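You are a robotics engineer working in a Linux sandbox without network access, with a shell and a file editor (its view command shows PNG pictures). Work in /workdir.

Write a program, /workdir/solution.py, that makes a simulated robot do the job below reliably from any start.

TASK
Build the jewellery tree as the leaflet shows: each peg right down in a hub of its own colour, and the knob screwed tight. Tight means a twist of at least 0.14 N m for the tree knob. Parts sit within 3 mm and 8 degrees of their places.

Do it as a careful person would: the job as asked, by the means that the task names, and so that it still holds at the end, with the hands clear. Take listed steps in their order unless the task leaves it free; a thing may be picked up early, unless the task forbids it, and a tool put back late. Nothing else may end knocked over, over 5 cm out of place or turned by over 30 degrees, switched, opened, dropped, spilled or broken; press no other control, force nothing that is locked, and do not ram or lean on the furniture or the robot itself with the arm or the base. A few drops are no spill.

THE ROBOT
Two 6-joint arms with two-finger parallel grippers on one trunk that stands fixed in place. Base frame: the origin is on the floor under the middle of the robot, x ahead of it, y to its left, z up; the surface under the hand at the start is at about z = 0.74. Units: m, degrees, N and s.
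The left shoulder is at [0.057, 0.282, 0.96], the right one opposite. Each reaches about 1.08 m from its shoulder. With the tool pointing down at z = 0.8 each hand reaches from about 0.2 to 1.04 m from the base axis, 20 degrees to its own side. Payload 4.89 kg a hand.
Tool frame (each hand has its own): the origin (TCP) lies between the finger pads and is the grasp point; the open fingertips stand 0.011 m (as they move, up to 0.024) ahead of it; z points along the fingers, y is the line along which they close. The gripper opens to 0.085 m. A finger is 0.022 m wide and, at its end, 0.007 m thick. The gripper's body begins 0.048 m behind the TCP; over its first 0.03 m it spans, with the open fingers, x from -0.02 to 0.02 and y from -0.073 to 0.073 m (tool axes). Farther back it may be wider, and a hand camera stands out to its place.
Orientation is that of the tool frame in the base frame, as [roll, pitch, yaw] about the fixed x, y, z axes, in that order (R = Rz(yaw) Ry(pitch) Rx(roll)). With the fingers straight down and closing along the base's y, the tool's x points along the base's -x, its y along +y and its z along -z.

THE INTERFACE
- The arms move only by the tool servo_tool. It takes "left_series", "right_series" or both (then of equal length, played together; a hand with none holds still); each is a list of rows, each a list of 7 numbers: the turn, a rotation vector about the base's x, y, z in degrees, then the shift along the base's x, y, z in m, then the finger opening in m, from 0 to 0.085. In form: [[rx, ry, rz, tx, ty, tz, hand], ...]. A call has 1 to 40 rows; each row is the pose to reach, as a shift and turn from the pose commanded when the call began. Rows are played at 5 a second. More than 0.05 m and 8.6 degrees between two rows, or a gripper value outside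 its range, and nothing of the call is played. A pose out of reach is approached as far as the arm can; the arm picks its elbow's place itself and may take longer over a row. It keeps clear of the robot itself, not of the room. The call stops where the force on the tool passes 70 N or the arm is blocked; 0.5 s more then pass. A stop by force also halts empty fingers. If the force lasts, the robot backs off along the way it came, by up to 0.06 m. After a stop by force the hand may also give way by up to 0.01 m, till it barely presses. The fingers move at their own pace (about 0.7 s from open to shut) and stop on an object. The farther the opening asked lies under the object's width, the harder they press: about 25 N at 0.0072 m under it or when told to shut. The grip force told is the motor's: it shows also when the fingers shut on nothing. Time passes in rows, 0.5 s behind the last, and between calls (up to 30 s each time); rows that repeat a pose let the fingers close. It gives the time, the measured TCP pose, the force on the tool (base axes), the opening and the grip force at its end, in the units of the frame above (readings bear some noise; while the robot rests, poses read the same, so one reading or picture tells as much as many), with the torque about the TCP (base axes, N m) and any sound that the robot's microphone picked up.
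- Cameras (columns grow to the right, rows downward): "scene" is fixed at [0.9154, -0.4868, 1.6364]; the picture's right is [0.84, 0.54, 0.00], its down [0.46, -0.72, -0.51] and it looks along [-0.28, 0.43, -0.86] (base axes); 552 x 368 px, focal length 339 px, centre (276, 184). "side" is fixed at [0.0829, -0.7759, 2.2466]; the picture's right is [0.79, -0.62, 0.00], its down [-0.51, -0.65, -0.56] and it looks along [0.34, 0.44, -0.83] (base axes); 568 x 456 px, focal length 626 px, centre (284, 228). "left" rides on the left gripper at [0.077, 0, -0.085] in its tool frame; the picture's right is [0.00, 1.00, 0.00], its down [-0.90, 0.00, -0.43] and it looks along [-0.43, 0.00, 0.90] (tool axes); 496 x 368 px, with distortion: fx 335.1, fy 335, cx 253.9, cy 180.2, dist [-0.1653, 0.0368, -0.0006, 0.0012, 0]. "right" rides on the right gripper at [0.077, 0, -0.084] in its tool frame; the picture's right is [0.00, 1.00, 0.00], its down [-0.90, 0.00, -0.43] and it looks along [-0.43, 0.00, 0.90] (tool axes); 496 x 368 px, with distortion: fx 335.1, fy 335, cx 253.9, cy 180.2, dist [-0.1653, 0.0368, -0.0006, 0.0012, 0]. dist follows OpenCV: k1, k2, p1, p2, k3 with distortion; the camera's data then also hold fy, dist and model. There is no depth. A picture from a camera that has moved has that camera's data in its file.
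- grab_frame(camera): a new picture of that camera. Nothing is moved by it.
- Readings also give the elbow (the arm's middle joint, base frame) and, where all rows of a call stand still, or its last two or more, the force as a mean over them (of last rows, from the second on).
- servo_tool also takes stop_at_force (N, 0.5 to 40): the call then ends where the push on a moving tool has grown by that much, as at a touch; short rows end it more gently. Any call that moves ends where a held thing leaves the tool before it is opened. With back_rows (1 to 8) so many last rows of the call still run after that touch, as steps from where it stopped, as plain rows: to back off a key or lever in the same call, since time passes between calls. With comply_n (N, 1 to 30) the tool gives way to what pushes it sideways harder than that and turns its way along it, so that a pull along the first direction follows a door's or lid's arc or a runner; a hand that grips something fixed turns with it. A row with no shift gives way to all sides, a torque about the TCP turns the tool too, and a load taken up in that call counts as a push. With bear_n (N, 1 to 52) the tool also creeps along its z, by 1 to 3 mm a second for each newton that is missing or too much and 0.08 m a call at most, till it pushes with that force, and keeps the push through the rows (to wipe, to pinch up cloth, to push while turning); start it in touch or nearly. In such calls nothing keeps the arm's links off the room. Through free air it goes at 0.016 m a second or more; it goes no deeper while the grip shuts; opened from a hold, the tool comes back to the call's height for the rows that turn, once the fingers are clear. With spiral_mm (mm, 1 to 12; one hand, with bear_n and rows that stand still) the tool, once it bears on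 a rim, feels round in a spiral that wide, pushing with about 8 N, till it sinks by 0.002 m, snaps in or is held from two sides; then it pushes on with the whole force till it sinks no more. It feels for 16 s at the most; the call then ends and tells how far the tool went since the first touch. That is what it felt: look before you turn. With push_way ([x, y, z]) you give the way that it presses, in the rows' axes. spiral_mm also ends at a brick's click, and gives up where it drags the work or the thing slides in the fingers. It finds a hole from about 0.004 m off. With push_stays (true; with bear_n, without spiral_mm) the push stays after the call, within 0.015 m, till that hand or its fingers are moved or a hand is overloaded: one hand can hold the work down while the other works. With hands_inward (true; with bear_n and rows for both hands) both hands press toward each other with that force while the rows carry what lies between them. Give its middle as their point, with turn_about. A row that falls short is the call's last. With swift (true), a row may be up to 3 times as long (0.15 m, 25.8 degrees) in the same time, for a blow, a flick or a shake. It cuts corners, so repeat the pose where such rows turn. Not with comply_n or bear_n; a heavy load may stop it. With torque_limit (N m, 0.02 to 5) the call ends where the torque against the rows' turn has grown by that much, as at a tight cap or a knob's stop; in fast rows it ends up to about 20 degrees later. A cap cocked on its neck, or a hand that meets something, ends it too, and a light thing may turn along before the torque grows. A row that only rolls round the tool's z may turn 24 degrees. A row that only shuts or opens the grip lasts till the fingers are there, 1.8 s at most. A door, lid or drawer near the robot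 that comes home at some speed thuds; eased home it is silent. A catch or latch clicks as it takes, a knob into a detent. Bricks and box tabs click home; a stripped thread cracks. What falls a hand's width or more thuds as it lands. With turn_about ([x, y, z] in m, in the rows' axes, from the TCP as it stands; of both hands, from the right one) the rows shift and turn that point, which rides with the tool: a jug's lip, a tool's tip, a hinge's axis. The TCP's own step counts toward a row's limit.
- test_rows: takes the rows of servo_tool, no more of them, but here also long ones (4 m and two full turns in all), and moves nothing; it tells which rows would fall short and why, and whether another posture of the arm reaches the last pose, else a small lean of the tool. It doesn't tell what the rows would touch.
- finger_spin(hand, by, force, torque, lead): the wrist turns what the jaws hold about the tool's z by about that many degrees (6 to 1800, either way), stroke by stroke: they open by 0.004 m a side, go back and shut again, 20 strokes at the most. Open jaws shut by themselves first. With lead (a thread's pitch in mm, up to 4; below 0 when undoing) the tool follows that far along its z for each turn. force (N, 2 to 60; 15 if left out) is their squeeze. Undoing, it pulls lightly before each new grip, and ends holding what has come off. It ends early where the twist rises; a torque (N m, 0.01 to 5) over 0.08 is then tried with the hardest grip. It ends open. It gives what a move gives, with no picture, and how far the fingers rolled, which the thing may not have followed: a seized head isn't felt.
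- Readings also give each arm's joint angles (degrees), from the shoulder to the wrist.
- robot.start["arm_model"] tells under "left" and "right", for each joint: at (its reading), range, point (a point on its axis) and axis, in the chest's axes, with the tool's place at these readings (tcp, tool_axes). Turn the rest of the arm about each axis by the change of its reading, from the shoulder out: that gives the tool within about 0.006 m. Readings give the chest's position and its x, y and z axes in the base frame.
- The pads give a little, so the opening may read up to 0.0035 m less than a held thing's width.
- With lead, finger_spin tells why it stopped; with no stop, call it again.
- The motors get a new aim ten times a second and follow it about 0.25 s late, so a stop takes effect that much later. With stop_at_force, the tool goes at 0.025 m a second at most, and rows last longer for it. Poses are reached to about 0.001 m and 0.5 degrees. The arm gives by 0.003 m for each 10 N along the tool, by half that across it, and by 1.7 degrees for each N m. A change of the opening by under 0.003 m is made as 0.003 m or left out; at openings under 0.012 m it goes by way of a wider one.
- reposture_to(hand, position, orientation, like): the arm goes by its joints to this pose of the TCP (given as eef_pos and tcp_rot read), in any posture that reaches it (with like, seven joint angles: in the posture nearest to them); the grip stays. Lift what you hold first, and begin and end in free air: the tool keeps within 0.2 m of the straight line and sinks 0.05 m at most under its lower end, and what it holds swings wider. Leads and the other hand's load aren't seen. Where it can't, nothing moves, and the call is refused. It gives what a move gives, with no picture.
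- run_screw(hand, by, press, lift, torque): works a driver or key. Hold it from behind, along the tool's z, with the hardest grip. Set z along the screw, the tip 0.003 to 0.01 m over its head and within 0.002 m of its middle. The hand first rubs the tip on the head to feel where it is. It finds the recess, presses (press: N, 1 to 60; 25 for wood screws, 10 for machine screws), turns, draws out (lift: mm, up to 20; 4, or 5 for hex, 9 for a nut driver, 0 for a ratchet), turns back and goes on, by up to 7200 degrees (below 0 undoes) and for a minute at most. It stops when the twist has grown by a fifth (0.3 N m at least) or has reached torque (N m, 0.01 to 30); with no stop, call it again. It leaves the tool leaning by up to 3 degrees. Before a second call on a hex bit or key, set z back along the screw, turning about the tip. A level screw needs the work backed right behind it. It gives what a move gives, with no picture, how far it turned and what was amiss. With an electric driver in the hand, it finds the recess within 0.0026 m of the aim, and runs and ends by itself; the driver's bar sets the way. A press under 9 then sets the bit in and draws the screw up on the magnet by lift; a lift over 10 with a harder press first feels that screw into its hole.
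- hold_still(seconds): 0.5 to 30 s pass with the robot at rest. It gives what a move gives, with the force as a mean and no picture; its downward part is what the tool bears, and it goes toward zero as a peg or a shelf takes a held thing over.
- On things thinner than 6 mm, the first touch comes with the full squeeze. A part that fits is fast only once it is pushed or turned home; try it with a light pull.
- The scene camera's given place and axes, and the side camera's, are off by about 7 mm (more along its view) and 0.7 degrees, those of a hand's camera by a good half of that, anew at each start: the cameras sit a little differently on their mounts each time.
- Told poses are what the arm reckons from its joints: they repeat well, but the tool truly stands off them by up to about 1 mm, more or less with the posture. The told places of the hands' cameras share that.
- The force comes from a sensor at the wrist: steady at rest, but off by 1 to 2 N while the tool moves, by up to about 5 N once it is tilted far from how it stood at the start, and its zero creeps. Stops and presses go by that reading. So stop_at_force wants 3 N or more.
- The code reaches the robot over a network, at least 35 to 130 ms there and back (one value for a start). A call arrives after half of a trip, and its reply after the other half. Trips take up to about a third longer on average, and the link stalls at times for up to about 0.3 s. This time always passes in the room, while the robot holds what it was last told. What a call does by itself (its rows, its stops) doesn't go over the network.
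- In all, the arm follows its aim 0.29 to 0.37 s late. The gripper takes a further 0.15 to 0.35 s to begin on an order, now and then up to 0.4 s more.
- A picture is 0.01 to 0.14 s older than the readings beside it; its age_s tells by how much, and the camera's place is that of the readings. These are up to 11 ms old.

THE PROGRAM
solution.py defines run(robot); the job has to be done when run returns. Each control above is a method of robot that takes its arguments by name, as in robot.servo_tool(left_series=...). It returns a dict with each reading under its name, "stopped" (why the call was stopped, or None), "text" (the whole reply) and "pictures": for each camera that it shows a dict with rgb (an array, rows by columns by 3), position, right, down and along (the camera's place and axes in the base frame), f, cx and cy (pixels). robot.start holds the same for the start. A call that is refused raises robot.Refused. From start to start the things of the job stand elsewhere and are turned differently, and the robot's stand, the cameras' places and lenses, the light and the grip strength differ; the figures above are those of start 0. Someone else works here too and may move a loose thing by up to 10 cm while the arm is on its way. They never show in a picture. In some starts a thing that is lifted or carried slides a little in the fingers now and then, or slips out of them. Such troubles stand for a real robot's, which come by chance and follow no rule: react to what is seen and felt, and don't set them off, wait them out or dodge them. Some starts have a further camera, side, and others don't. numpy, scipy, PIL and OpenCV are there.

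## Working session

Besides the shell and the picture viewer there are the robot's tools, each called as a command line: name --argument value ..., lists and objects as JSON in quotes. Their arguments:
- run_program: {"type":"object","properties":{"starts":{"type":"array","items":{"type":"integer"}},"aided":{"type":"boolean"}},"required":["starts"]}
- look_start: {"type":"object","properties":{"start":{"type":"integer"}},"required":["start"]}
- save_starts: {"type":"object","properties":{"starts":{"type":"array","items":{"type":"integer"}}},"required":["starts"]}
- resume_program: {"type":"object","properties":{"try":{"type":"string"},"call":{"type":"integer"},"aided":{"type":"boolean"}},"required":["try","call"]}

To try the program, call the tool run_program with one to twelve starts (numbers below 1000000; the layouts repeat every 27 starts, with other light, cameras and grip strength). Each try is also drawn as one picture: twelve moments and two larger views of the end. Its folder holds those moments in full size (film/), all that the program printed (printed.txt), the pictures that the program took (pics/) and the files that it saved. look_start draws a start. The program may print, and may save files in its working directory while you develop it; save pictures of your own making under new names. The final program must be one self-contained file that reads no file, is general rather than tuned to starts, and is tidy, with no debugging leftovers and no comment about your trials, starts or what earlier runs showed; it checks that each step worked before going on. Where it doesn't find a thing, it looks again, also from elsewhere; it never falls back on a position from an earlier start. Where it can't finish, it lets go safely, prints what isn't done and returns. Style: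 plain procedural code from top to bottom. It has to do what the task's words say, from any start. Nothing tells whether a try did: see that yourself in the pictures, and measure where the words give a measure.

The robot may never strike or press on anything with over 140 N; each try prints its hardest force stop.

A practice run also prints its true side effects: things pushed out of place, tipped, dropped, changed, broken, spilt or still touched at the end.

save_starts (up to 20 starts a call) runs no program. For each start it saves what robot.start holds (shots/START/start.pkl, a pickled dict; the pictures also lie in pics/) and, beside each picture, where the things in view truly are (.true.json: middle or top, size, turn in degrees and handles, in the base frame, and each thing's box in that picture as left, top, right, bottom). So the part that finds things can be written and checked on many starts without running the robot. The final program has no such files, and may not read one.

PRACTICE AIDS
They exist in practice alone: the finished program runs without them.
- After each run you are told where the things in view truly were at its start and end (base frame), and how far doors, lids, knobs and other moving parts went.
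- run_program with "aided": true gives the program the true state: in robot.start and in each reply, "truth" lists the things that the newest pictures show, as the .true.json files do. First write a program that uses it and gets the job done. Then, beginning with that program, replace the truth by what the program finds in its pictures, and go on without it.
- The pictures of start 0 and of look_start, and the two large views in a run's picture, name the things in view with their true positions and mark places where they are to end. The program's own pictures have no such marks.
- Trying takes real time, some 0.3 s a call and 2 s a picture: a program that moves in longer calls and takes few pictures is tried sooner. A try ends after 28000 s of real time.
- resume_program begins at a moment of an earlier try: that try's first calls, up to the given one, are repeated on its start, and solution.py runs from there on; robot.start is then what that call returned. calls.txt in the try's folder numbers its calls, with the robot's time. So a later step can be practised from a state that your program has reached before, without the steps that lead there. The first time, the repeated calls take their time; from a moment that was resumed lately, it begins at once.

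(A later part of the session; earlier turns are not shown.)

```bash
cd /workdir; ls; ls src dev tmp runs; wc -l src/*.py; cat src/p1_geometry.py src/p2_shapes.py
```

```text
dev
mont.py
pics
runs
shots
solution.py
src
start0
tmp
dev:
base.py
draw.py
e1.py
e10.py
e11.py
e12.py
e13.py
e14.py
e2.py
e3.py
e4.py
e5.py
e6.py
e7.py
e8.py
e9.py
handgrid.py
handgrid2.py
load.py
shapefit.py
shapefit2.py
vis.py

runs:
002_start1
004_start0
005_start0
006_start0
007_start0
008_start0
009_start0
010_start0
011_start0
012_start0
013_start0
014_start0
015_start0
016_start0
017_start0
018_start0
019_start1
019_start2
019_start3
020_start0
020_start11
020_start12
020_start13
020_start16
020_start19
020_start22
020_start24
020_start4
020_start5
020_start6
020_start8

src:
p1_geometry.py
p2_shapes.py
p3_arm.py
p4_motion.py
p5_pictures.py
p6_finding.py
p7_looking.py
p8_planning.py

tmp:
a.png
b.png
cal.pkl
q.pkl
s0.png
t1.py
t2.py
t3.py
t4.py
t5.py
t6.py
t7.py
  212 src/p1_geometry.py
   97 src/p2_shapes.py
  100 src/p3_arm.py
  181 src/p4_motion.py
  170 src/p5_pictures.py
  163 src/p6_finding.py
  130 src/p7_looking.py
  197 src/p8_planning.py
 1250 total
"""Builds the jewellery tree: dish, three tiers of spacer, hub and four pegs, then the knob.

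Parts are found by fitting their shapes to the hand cameras' pictures. Every move is planned
against a model of the arm, the hand and the things on the table. Units: m, degrees, N.
"""
import functools
import itertools
import math

import cv2
import numpy as np
from scipy.ndimage import map_coordinates
from scipy.sparse.csgraph import dijkstra
from scipy.spatial import cKDTree
from scipy.spatial.transform import Rotation

X, Y, Z = np.eye(3)
norm = np.linalg.norm


# ---------------------------------------------------------------- frames and solids

def unit(v):
    v = np.asarray(v, float)
    return v / np.maximum(norm(v, axis=-1, keepdims=True), 1e-12)


def turn(axis, degrees):
    return Rotation.from_rotvec(np.asarray(axis, float) * degrees, degrees=True).as_matrix()


def turn_of(R):
    return Rotation.from_matrix(R).as_rotvec(degrees=True)


def heading(degrees):
    return np.array([math.cos(math.radians(degrees)), math.sin(math.radians(degrees)), 0.0])


def bearing(v):
    return math.degrees(math.atan2(v[1], v[0]))


def frame(R=np.eye(3), p=(0, 0, 0)):
    T = np.eye(4)
    T[:3, :3], T[:3, 3] = R, p
    return T


def nudge(x):
    return frame(turn(x[3:6], 1), x[:3])


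def inverse(T):
    return frame(T[:3, :3].T, -T[:3, :3].T @ T[:3, 3])


def apply(T, P):
    return np.asarray(P) @ T[:3, :3].T + T[:3, 3]


def shifted(T, by):
    T = np.array(T)
    T[..., :3, 3] += by
    return T


def pointing(yaw, pitch=0.0):
    """Tool axes with the fingers down, then swung by pitch toward the heading yaw."""
    return turn(Z, yaw) @ turn(Y, -pitch) @ np.diag([-1.0, 1.0, -1.0])


def cone(a, b, ra, rb=None, rims=(1, 1), sides=8):
    """rims: which end circles show as edges; sides: edge points along each flank."""
    a, b = np.array(a, float), np.array(b, float)
    return dict(form='cone', a=a, b=b, axis=unit(b - a), length=norm(b - a),
                ra=ra, rb=ra if rb is None else rb, rims=rims, sides=sides)


def ball(centre, r):
    return dict(form='ball', a=np.array(centre, float), ra=r)


def block(centre, half, R=np.eye(3)):
    return dict(form='block', a=np.array(centre, float), half=np.array(half, float), R=R)


def ring(centre, axis, r):
    """A circular edge without a body."""
    return dict(form='ring', a=np.array(centre, float), axis=np.array(axis, float), ra=r)


def crease(a, b, points=8):
    """A straight edge without a body."""
    return dict(form='crease', a=np.array(a, float), b=np.array(b, float), sides=points)


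def circle(centre, axis, r, points):
    u = unit(np.cross(axis, X if abs(axis[0]) < 0.8 else Y))
    v = np.cross(axis, u)
    angle = np.linspace(0, 2 * np.pi, points, endpoint=False)[:, None]
    return centre + r * (np.cos(angle) * u + np.sin(angle) * v), np.cos(angle) * v - np.sin(angle) * u


def distance(solids, P):
    """Signed distance from each point to the nearest solid."""
    best = np.full(len(P), np.inf)
    for s in solids:
        o = P - s['a']
        if s['form'] == 'ball':
            best = np.minimum(best, norm(o, axis=1) - s['ra'])
            continue
        if s['form'] == 'block':
            out = np.abs(o @ s['R']) - s['half']
        elif s['form'] == 'cone':
            h = o @ s['axis']
            r = np.sqrt(np.maximum(np.einsum('ij,ij->i', o, o) - h * h, 0))
            out = np.c_[r - np.interp(h, [0, s['length']], [s['ra'], s['rb']]), np.maximum(-h, h - s['length'])]
        else:
            continue
        best = np.minimum(best, norm(np.maximum(out, 0), axis=1) + np.minimum(out.max(1), 0))
    return best


def beads(solids):
    """Rows of x, y, z, radius: balls that fill the solids, with points on their corners and rims."""
    rows = []

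    def add(P, r):
        rows.append(np.c_[P, np.broadcast_to(r, len(P))])

    for s in solids:
        if s['form'] == 'ball':
            add([s['a']], s['ra'])
        elif s['form'] == 'block':
            r = s['half'].min()
            ticks = [np.linspace(r - h, h - r, 1 + math.ceil(2 * (h - r) / max(r, 0.005) - 0.2)) for h in s['half']]
            add(s['a'] + np.array(list(itertools.product(*ticks))) @ s['R'].T, r)
            add(s['a'] + np.array(list(itertools.product(*[(-h, h) for h in s['half']]))) @ s['R'].T, 0.0)
        elif s['form'] == 'cone':
            r = min(s['ra'], s['rb'], s['length'] / 2)
            add(s['a'] + np.outer(np.linspace(r, s['length'] - r, math.ceil(s['length'] / max(r, 0.004))), s['axis']), r)
            for centre, radius in ((s['a'], s['ra']), (s['b'], s['rb'])):
                add(circle(centre, s['axis'], radius, 8 + int(500 * radius))[0], 0.0)
    return np.concatenate(rows)


def ray_depth(solids, eye, dirs, shrink=0.0):
    """How far each ray from the eye runs before it meets a solid."""
    best = np.full(len(dirs), np.inf)
    with np.errstate(divide='ignore', invalid='ignore'):
        for s in solids:
            o = eye - s['a']
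            if s['form'] == 'ball':
                m = -dirs @ o
                t = m - np.sqrt(m * m - o @ o + (s['ra'] - shrink) ** 2)
            elif s['form'] == 'block':
                o, d = o @ s['R'], dirs @ s['R']
                t1, t2 = (shrink - s['half'] - o) / d, (s['half'] - shrink - o) / d
                t = np.minimum(t1, t2).max(1)
                t = np.where(t < np.maximum(t1, t2).min(1), t, np.nan)
            elif s['form'] == 'cone':
                slope = (s['rb'] - s['ra']) / s['length']
                oz, dz = o @ s['axis'], dirs @ s['axis']
                r = s['ra'] - shrink + slope * oz
                A, B, C = 1 - dz * dz * (1 + slope ** 2), dirs @ o - (oz + r * slope) * dz, o @ o - oz * oz - r * r
                root = np.sqrt(B * B - A * C)
                t = np.full(len(dirs), np.nan)
                for q in ((-B - root) / A, (-B + root) / A):
                    t = np.fmin(t, np.where(np.abs(oz + q * dz - s['length'] / 2) < s['length'] / 2 - shrink, q, np.nan))
                for h in (shrink, s['length'] - shrink):
                    q = (h - oz) / dz
                    t = np.fmin(t, np.where(A * q * q + 2 * B * q + C < 0, q, np.nan))
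            else:
                continue
            best = np.fmin(best, np.where(t > 0, t, np.nan))
    return best


def contours(solids, eye):
    """Points and tangents of all edges and flanks of the solids as seen from the eye."""
    parts = []

    def round_edge(centre, axis, r):
        parts.append(circle(centre, axis, r, 24 if r < 0.0095 else 48 if r < 0.03 else 96))

    def straight_edge(a, b, n):
        parts.append((a + np.outer((np.arange(n) + 0.5) / n, b - a), np.tile(unit(b - a), (n, 1))))

    for s in solids:
        o = eye - s['a']
        if s['form'] == 'ring':
            round_edge(s['a'], s['axis'], s['ra'])
        elif s['form'] == 'crease':
            straight_edge(s['a'], s['b'], s['sides'])
        elif s['form'] == 'ball':
            q = s['ra'] ** 2 / (o @ o)
            round_edge(s['a'] + o * q, unit(o), s['ra'] * math.sqrt(max(1 - q, 0)))
        elif s['form'] == 'cone':
            for centre, r, shown in zip((s['a'], s['b']), (s['ra'], s['rb']), s['rims']):
                if shown:
                    round_edge(centre, s['axis'], r)
            h = o @ s['axis']
            radial = o - h * s['axis']
            cos = (s['ra'] + (s['rb'] - s['ra']) * h / s['length']) / max(norm(radial), 1e-9)
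            if s['sides'] and abs(cos) < 1:
                sideways = math.sqrt(1 - cos * cos) * np.cross(s['axis'], unit(radial))
                for n in (cos * unit(radial) + sideways, cos * unit(radial) - sideways):
                    straight_edge(s['a'] + s['ra'] * n, s['b'] + s['rb'] * n, s['sides'])
    return np.concatenate([p for p, _ in parts]), np.concatenate([t for _, t in parts])


# ---------------------------------------------------------------- the kit, as in the leaflet

TABLE = 0.74
TIERS = ('teal', 'pink', 'yellow')
PEG_LENGTH = dict(teal=0.11, pink=0.09, yellow=0.07)
SOCKET_BEARING = dict(teal=45, pink=0, yellow=45)       # from a face of the square bore
SOCKET_MOUTH = np.array([0.0283, 0.0, 0.0212])
SOCKET_RISE = 40.0
SOCKET_DEPTH = 0.0173
PEG_RADIUS, BALL_RADIUS = 0.005, 0.0075
RACK_HEIGHT = 0.019                                     # of a peg's axis on its rack
RACK_NOTCHES = (-0.064, -0.02, 0.02, 0.064)
FOOT_RADIUS, ROD_SHOULDER, ROD_TOP = 0.0675, 0.2515, 0.268
HEIGHT = dict(foot=0.022, dish=0.024, spacer=0.036, hub=0.034, knob=0.026)
LEAFLET_WIDTH, LEAFLET_LEAN = 0.44, 33.0
KNOB_TORQUE = 0.14


def family(kind):
    return kind.split()[-1]


def socket(colour, k):
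    """Frame of a hub's socket: the origin in its mouth, z pointing out of it."""
    swing = turn(Z, SOCKET_BEARING[colour] + 90 * k)
    return frame(swing @ turn(Y, 90 - SOCKET_RISE), swing @ SOCKET_MOUTH)


@functools.cache
def shape(kind):
    """The solids of a thing. The origin is the middle of its underside, or a peg's tip; z is its axis."""
    colour, sort = kind.split()[0], family(kind)
    up = lambda z: (0, 0, z)
    quarters = [turn(Z, 90 * k) for k in range(4)]
    if sort == 'foot':
        a, neck = 0.0049, ROD_SHOULDER + 0.0042
        solids = [cone(up(0), up(HEIGHT['foot']), FOOT_RADIUS, sides=4), block(up(ROD_SHOULDER / 2), (a, a, ROD_SHOULDER / 2)),
                  cone(up(ROD_SHOULDER), up(neck), a, 0.0033, rims=(0, 0), sides=0),
                  cone(up(neck), up(ROD_TOP - 0.0015), 0.0036, rims=(0, 0), sides=10),
                  cone(up(ROD_TOP - 0.0015), up(ROD_TOP), 0.0036, 0.0028, rims=(0, 1), sides=0)]
        for R in quarters:
            solids += [crease(R @ (a, a, 0.03), R @ (a, a, ROD_SHOULDER), 50),
                       crease(R @ (a, -0.9 * a, ROD_SHOULDER), R @ (a, 0.9 * a, ROD_SHOULDER), 12),
                       crease(R @ (a, a, ROD_SHOULDER), R @ (0.0027, 0.0027, neck), 3)]
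        return solids
    if sort == 'dish':
        return [cone(up(0.0005), up(0.0105), 0.02, 0.046, rims=(0, 1), sides=0),
                cone(up(0), up(HEIGHT['dish']), 0.012, rims=(0, 1), sides=6), ring(up(HEIGHT['dish']), Z, 0.0074)]
    if sort == 'spacer':
        return [cone(up(0), up(HEIGHT['spacer']), 0.0103, sides=16),
                ring(up(0), Z, 0.0073), ring(up(HEIGHT['spacer']), Z, 0.0073)]
    if sort == 'knob':
        return [cone(up(0), up(0.017), 0.0138), cone(up(0.017), up(0.0222), 0.0138, 0.0102, rims=(0, 1), sides=2),
                cone(up(0.0222), up(HEIGHT['knob']), 0.0102, 0.003, rims=(0, 0), sides=2)]
    if sort == 'hub':
        top, a = HEIGHT['hub'], 0.0053
        solids = [cone(up(0), up(0.003), 0.017, 0.02, rims=(1, 0), sides=0),
                  cone(up(0.003), up(top - 0.003), 0.02),
                  cone(up(top - 0.003), up(top), 0.02, 0.017, rims=(0, 1), sides=0)]
        for k, R in enumerate(quarters):
            mouth, axis = socket(colour, k)[:3, 3], socket(colour, k)[:3, 2]
            solids += [cone(mouth - 0.016 * axis, mouth, 0.00815, rims=(0, 1)), ring(mouth, axis, 0.0052)]
            solids += [crease(R @ (a, -0.8 * a, z), R @ (a, 0.8 * a, z), 5) for z in (0, top)]
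        return solids
    if sort == 'leaflet':
        w, lean = LEAFLET_WIDTH / 2, turn(Y, LEAFLET_LEAN)
        return [block(lean @ (0.055, 0, 0.16), (0.062, w + 0.008, 0.16), lean)]
    length = PEG_LENGTH[colour]
    if sort == 'peg':
        return [cone(up(0), up(length - BALL_RADIUS), PEG_RADIUS, rims=(1, 0), sides=24),
                ball(up(length - BALL_RADIUS), BALL_RADIUS)]
    if sort == 'rack':
        solids = [block(up(0.0025), (0.3 * length, 0.086, 0.0025))]
        for x in (-0.22 * length, 0.22 * length):
            solids.append(block((x, 0, 0.007), (0.0035, 0.082, 0.007)))
            solids += [block((x, y, 0.016), (0.0035, half, 0.003))
                       for y, half in ((-0.0765, 0.0055), (-0.042, 0.015), (0, 0.013), (0.042, 0.015), (0.0765, 0.0055))]
        return solids


@functools.cache
def shape_beads(kind):
    return beads(shape(kind))


@functools.cache
def bounds(kind):
    """Middle and half sizes of the box round a thing, in its own frame."""
    b = shape_beads(kind)
    low, high = (b[:, :3] - b[:, 3:]).min(0), (b[:, :3] + b[:, 3:]).max(0)
    return (low + high) / 2, (high - low) / 2


def middle(thing):
    return apply(thing['pose'], bounds(thing['kind'])[0])
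```

```bash
cd /workdir; cat src/p3_arm.py src/p4_motion.py
```

```text
# ---------------------------------------------------------------- the arms and hands

HANDS = ('left', 'right')
SHOULDER = np.array([0.06, -0.42, 0.96])                # the right arm; the left one is its mirror image
UPPER_ARM, FOREARM, WRIST_OFFSET, WRIST_LINK, TOOL_LENGTH = 0.425, 0.392, 0.134, 0.1, 0.242
JOINT_LOW = np.array([-100, -40, 14, -50, 18, -171.0])
JOINT_HIGH = np.array([100, 100, 150, 255, 162, 171.0])
MIRROR = dict(left=np.array([1.0, -1.0, 1.0, 1.0]), right=np.ones(4))
OPEN = 0.085
PAD_HALF_WIDTH = 0.011


def fingertip(gap):
    """How far the fingertips stand ahead of the TCP at this opening."""
    return 0.024 - 0.013 * (gap / OPEN) ** 2.2


@functools.cache
def hand_shape(gap):
    """The solids of a hand in its tool frame."""
    g, tip = gap / 2, fingertip(gap)
    solids = [block((0, 0, -0.075), (0.015, 0.022, 0.027)), block((0, 0, -0.085), (0.015, 0.042, 0.015)),
              cone((0, 0, -0.1), (0, 0, -0.2), 0.0375), block((-0.042, 0, -0.101), (0.012, 0.017, 0.019)),
              block((0.081, 0, -0.099), (0.013, 0.013, 0.013), turn(Y, -25)),
              cone((0.037, 0, -0.122), (0.07, 0, -0.107), 0.005)]
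    for side in (-1, 1):
        solids += [block((0, side * (g + 0.0036), tip - 0.01875), (PAD_HALF_WIDTH, 0.0036, 0.01875)),
                   block((0, side * (g + 0.0098), tip - 0.023), (0.0075, 0.0037, 0.017))]
        inner, outer = (g + 0.008, tip - 0.042), (g + 0.0265, tip - 0.05)
        knuckle = (0.056 + 0.16 * g, -0.062 - 0.56 * g)
        for a, b, width in (((0.013, -0.077), inner, 0.018), (inner, outer, 0.0135),
                            (outer, knuckle, 0.012), (knuckle, (0.031, -0.083), 0.009)):
            a, b = np.array([0, side * a[0], a[1]]), np.array([0, side * b[0], b[1]])
            along = unit(b - a)
            solids.append(block((a + b) / 2, (width, 0.0065, norm(b - a) / 2 + 0.005), np.c_[X, np.cross(along, X), along]))
    return solids


@functools.cache
def hand_beads(gap):
    return beads(hand_shape(gap))


def mirrored(hand, T):
    return T * np.outer(MIRROR[hand], MIRROR[hand])


def dot(a, b):
    return (a * b).sum(-1)


def arm_axes(q1):
    zero = np.zeros_like(q1)
    return np.c_[np.cos(q1), np.sin(q1), zero], np.c_[-np.sin(q1), np.cos(q1), zero]


def in_plane(outward, angle):
    return np.sin(angle)[:, None] * outward + np.cos(angle)[:, None] * Z


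def joints_for(hand, poses):
    """Joint angles for a series of tool poses, with the elbow up; NaN where one is out of reach."""
    T = mirrored(hand, np.reshape(poses, (-1, 4, 4)))
    tool_x, tool_z = T[:, :3, 0], T[:, :3, 2]
    wrist = T[:, :3, 3] - TOOL_LENGTH * tool_z - SHOULDER
    with np.errstate(invalid='ignore'):
        q1 = np.arctan2(wrist[:, 1], wrist[:, 0]) - np.arcsin(WRIST_OFFSET / norm(wrist[:, :2], axis=1))
        outward, inward = arm_axes(q1)
        lean = (np.arctan2(dot(tool_z, outward), tool_z[:, 2]) % (2 * np.pi)) - np.pi / 2
        link = in_plane(outward, lean)
        r, z = dot(wrist - WRIST_LINK * link, outward), (wrist - WRIST_LINK * link)[:, 2]
        q3 = np.arccos((r * r + z * z - UPPER_ARM ** 2 - FOREARM ** 2) / (2 * UPPER_ARM * FOREARM))
        q2 = np.arctan2(r, z) - np.arctan2(FOREARM * np.sin(q3), UPPER_ARM + FOREARM * np.cos(q3))
        q6 = np.arctan2(dot(tool_x, np.cross(link, tool_z)), -dot(tool_x, link))
        q = np.degrees(np.c_[q1, q2, q3, q2 + q3 + np.pi / 2 - lean, np.arccos(dot(tool_z, inward)), q6])
    q[~((q > JOINT_LOW) & (q < JOINT_HIGH)).all(1)] = np.nan
    return q


def arm_pose(hand, joints):
    """For a series of joint angles: the tool poses, the balls that fill the arm, and their radii."""
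    q1, q2, q3, q4, q5, q6 = np.radians(np.reshape(joints, (-1, 6))).T
    outward, inward = arm_axes(q1)
    lean = q2 + q3 - q4 + np.pi / 2
    link = in_plane(outward, lean)
    elbow = SHOULDER + UPPER_ARM * in_plane(outward, q2)
    bend = elbow + FOREARM * in_plane(outward, q2 + q3)
    knee = bend + WRIST_OFFSET * inward
    wrist = knee + WRIST_LINK * link
    tool_z = np.sin(q5)[:, None] * in_plane(outward, lean + np.pi / 2) + np.cos(q5)[:, None] * inward
    tool_x = np.sin(q6)[:, None] * np.cross(link, tool_z) - np.cos(q6)[:, None] * link
    T = np.tile(np.eye(4), (len(q1), 1, 1))
    T[:, :3] = np.stack([tool_x, np.cross(tool_z, tool_x), tool_z, wrist + TOOL_LENGTH * tool_z], -1)
    limbs = ((elbow, bend, 12, 0.048), (SHOULDER + 0.138 * inward, elbow + 0.138 * inward, 8, 0.068),
             (elbow, elbow + 0.138 * inward, 3, 0.068), (bend - 0.015 * inward, knee, 6, 0.05),
             (knee - 0.025 * link, wrist, 5, 0.048), (wrist - 0.025 * tool_z, wrist + 0.05 * tool_z, 4, 0.046))
    centres = np.concatenate([np.linspace(a, b, n, axis=1) for a, b, n, _ in limbs], 1)
    return mirrored(hand, T), centres * MIRROR[hand][:3], np.concatenate([[r] * n for _, _, n, r in limbs])


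# ---------------------------------------------------------------- what is known, and moving

link = {}           # the robot's interface
arms = {}           # per hand: measured pose, joints, opening and force; its camera; what it holds
things = []         # each has a kind, a pose and a place: 'table', 'tree', or the hand that holds it
furniture = []      # solids that never move
ROOMY = 0.05        # clearances are not told apart beyond this
PARKED = dict(left=frame(pointing(0), (0.45, 0.5, 1.12)), right=frame(pointing(0), (0.45, -0.5, 1.12)))


class Trouble(Exception):
    """A step went wrong; it can be tried again after a new look."""


def take_readings(reply):
    for hand in HANDS:
        axes = Rotation.from_euler('xyz', reply[hand + '_tcp_rot'], degrees=True).as_matrix()
        arms[hand].update(pose=frame(axes, reply[hand + '_eef_pos']), gap=reply[hand + '_finger_gap'],
                          joints=np.delete(reply[hand + '_joint angles'], 2),
                          force=np.array(reply.get(hand + '_mean force', reply[hand + '_ft_force'])))
        if arms[hand]['held']:
            arms[hand]['held']['pose'] = arms[hand]['pose'] @ arms[hand]['held']['in hand']


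def clearance(hand, joints, gap, load=None, skip=()):
    """For a series of joint angles: how far arm, hand and load stay from everything else."""
    joints = np.reshape(joints, (-1, 6))
    room = np.full(len(joints), -1.0)
    reached = ~np.isnan(joints[:, 0])
    if not reached.any():
        return room
    T, limb, limb_radius = arm_pose(hand, joints[reached])
    tool = hand_beads(round(gap, 3))
    tool = np.c_[tool[:, :3], tool[:, 3] + 0.06 * (norm(tool[:, :3], axis=1) - 0.035).clip(0, 0.12)]
    if load:
        b = shape_beads(load['kind'])
        tool = np.r_[tool, np.c_[apply(load['in hand'], b[:, :3]), b[:, 3]]]
    P = np.concatenate([limb, tool[:, :3] @ T[:, :3, :3].transpose(0, 2, 1) + T[:, None, :3, 3]], 1)
    radius = np.r_[limb_radius + 0.007, tool[:, 3]]
    least = np.minimum(P[..., 2] - TABLE - radius, ROOMY).min(1)
    least = np.minimum(least, (0.72 - np.abs(P[..., 1]) - radius).min(1))
    least = np.minimum(least, P[:, len(limb_radius):, 0].min(1) - 0.2)

    other = arms['left' if hand == 'right' else 'right']
    _, other_limb, other_radius = arm_pose(other['hand'], other['joints'])
    coarse = radius > 0.016
    for centres, radii, mine in ((other_limb, other_radius + 0.03, coarse),
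                                 (apply(other['pose'], [[(0, 0, -0.05), (0, 0, -0.12)]]), np.full(2, 0.13), coarse),
                                 (limb[:, :12], limb_radius[:12], coarse & (np.arange(len(radius)) >= len(limb_radius)))):
        apart = norm(P[:, mine, None] - centres[:, None], axis=-1) - radius[mine, None] - radii
        least = np.minimum(least, apart.min((1, 2)))

    low, high = (P - radius[:, None]).min(1) - ROOMY, (P + radius[:, None]).max(1) + ROOMY
    obstacles = [(np.eye(4), [s], s['a'], np.abs(s['R']) @ s['half']) for s in furniture]
    obstacles += [(t['pose'], shape(t['kind']), middle(t), np.abs(t['pose'][:3, :3]) @ bounds(t['kind'])[1])
                  for t in things if t['place'] not in HANDS and not any(t is s for s in skip)]
    for pose, solids, centre, half in obstacles:
        rows = np.flatnonzero(((centre + half > low) & (centre - half < high)).all(1))
        if len(rows):
            i, j = np.nonzero((np.abs(P[rows] - centre) - half).max(2) < radius + least[rows, None].clip(0))
            np.minimum.at(least, rows[i], distance(solids, apply(inverse(pose), P[rows[i], j])) - radius[j])
    room[reached] = least
    return room


def between(A, B, steps):
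    """Poses along the straight way from A to B, without A."""
    swing = turn_of(B[:3, :3] @ A[:3, :3].T)
    return np.array([frame(turn(swing, f) @ A[:3, :3], A[:3, 3] + f * (B - A)[:3, 3])
                     for f in np.arange(1, steps + 1) / steps])


def play(hand, poses, opening=None, **limits):
    """Moves the hand through the poses. Tells whether one of the limits ended the move."""
    arm = arms[hand]
    arm['opening'] = arm['opening'] if opening is None else opening
    poses = list(poses)
    while poses:
        rows = []
        while poses and len(rows) < 40:
            swing = turn_of(poses[0][:3, :3] @ arm['pose'][:3, :3].T)
            if rows and norm(swing) > 160:
                break
            rows.append([float(v) for v in (*swing, *(poses.pop(0) - arm['pose'])[:3, 3], arm['opening'])])
        reply = link['robot'].servo_tool(**{hand + '_series': rows}, **limits)
        take_readings(reply)
        check_hold(hand, reply)
        if reply['stopped'] and not (limits and 'as was asked' in reply['stopped']):
            raise Trouble(f'the {hand} arm stopped: {reply["stopped"]}')
        if reply['stopped']:
            return True
    return False


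def check_hold(hand, reply):
    held = arms[hand]['held']
    if held and ('left the tool' in (reply['stopped'] or '') or arms[hand]['gap'] < 0.003):
        arms[hand]['held'] = None
        things[:] = [t for t in things if t is not held]
        raise Trouble(f'the {held["kind"]} slipped out of the {hand} hand')


def glide(hand, goal, step=0.01, rest=0, **limits):
    """A straight move."""
    start = arms[hand]['pose']
    steps = max(norm((goal - start)[:3, 3]) / step, norm(turn_of(goal[:3, :3] @ start[:3, :3].T)) / min(400 * step, 7), 1)
    return play(hand, [*between(start, goal, math.ceil(steps))] + [goal] * rest, **limits)


def settle_at(hand, goal, within=0.0004):
    """A short straight move, corrected until the measured pose is the goal."""
    for _ in range(4):
        glide(hand, goal, step=0.008, rest=3)
        if norm((goal - arms[hand]['pose'])[:3, 3]) < within:
            return


def set_fingers(hand, opening):
    play(hand, [arms[hand]['pose']] * 4, opening)


def find_path(hand, goal):
    """The quickest clear way to a pose through a handful of stepping poses, as rows to play."""
    arm = arms[hand]
    rod = next((t['pose'][:3, 3] for t in things if t['kind'] == 'foot'), np.zeros(3))
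    stones = [goal, PARKED[hand]]
    for end in (arm['pose'], goal):
        away = unit((apply(end, (0, 0, -0.04)) - rod) * (1, 1, 0))
        ways = [up * Z + out * away for up in (0, 0.04, 0.1, 0.18, 0.28) for out in (0, 0.06, 0.15) if up or out]
        ways += [-back * end[:3, 2] for back in (0.03, 0.08)]
        stones += [shifted(end, way) for way in ways]
        for pull in (0, 0.12, 0.25):
            spot = end[:3, 3] + pull * unit(PARKED[hand][:3, 3] - end[:3, 3])
            stones += [frame(pointing(bearing(np.cross(end[:3, 1], Z))), (*spot[:2], z)) for z in (0.95, 1.13)]
    nodes = np.r_[[arm['joints']], joints_for(hand, stones)]
    room = clearance(hand, nodes, arm['gap'], arm['held'])
    if room[1] < 0:
        return None
    nodes = nodes[(room > 0.012) | (np.arange(len(nodes)) < 2)]
    sweep = np.abs(nodes[:, None] - nodes[None]) @ np.radians([0.8, 0.7, 0.5, 0.3, 0.25, 0.1])
    cost, legs = sweep + 0.08, {}
    for _ in range(250):
        length, before = dijkstra(cost, indices=0, return_predecessors=True)
        if np.isinf(length[1]):
            return None
        route = [1]
        while route[0] != 0:
            route.insert(0, before[route[0]])
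        for a, b in itertools.pairwise(route):
            if (a, b) not in legs:
                joints = np.linspace(nodes[a], nodes[b], 2 + int(sweep[a, b] / 0.015))
                free, T = clearance(hand, joints, arm['gap'], arm['held']), arm_pose(hand, joints)[0]
                near_ends = [r - 0.002 + 0.2 * norm((T - end)[:, :3, 3], axis=1) for r, end in zip(room, (arm['pose'], goal))]
                if (free < np.minimum(np.minimum(*near_ends), 0.015)).any():
                    cost[a, b] = 0
                    break
                legs[a, b] = paced(hand, joints, T, free)
        else:
            return [T for leg in itertools.pairwise(route) for T in legs[leg]]
    return None


def paced(hand, joints, T, free):
    """Spaces the rows of a leg: slow where there is little room, and with a halt at its end."""
    step = np.clip(0.9 * np.minimum(free[1:], free[:-1]), 0.01, 0.04)
    swing = norm(turn_of(T[1:, :3, :3] @ T[:-1, :3, :3].transpose(0, 2, 1)), axis=1)
    time = np.r_[0, np.cumsum(np.maximum(norm(np.diff(T[:, :3, 3], axis=0), axis=1) / step, swing / np.minimum(300 * step, 7.5)))]
    ticks = np.r_[np.linspace(0, time[-1], math.ceil(time[-1]) + 1)[1:], time[-1]]
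    return arm_pose(hand, np.stack([np.interp(ticks, time, q) for q in joints.T], 1))[0]


def travel(hand, goal):
    """A planned move. The other arm is parked first."""
    for mover, pose in [(h, PARKED[h]) for h in HANDS if h != hand] + [(hand, goal)]:
        if mover == hand or norm((arms[mover]['pose'] - pose)[:3, 3]) > 0.02:
            rows = find_path(mover, pose)
            if rows is None:
                raise Trouble(f'no clear way for the {mover} arm')
            play(mover, rows + [pose])
```

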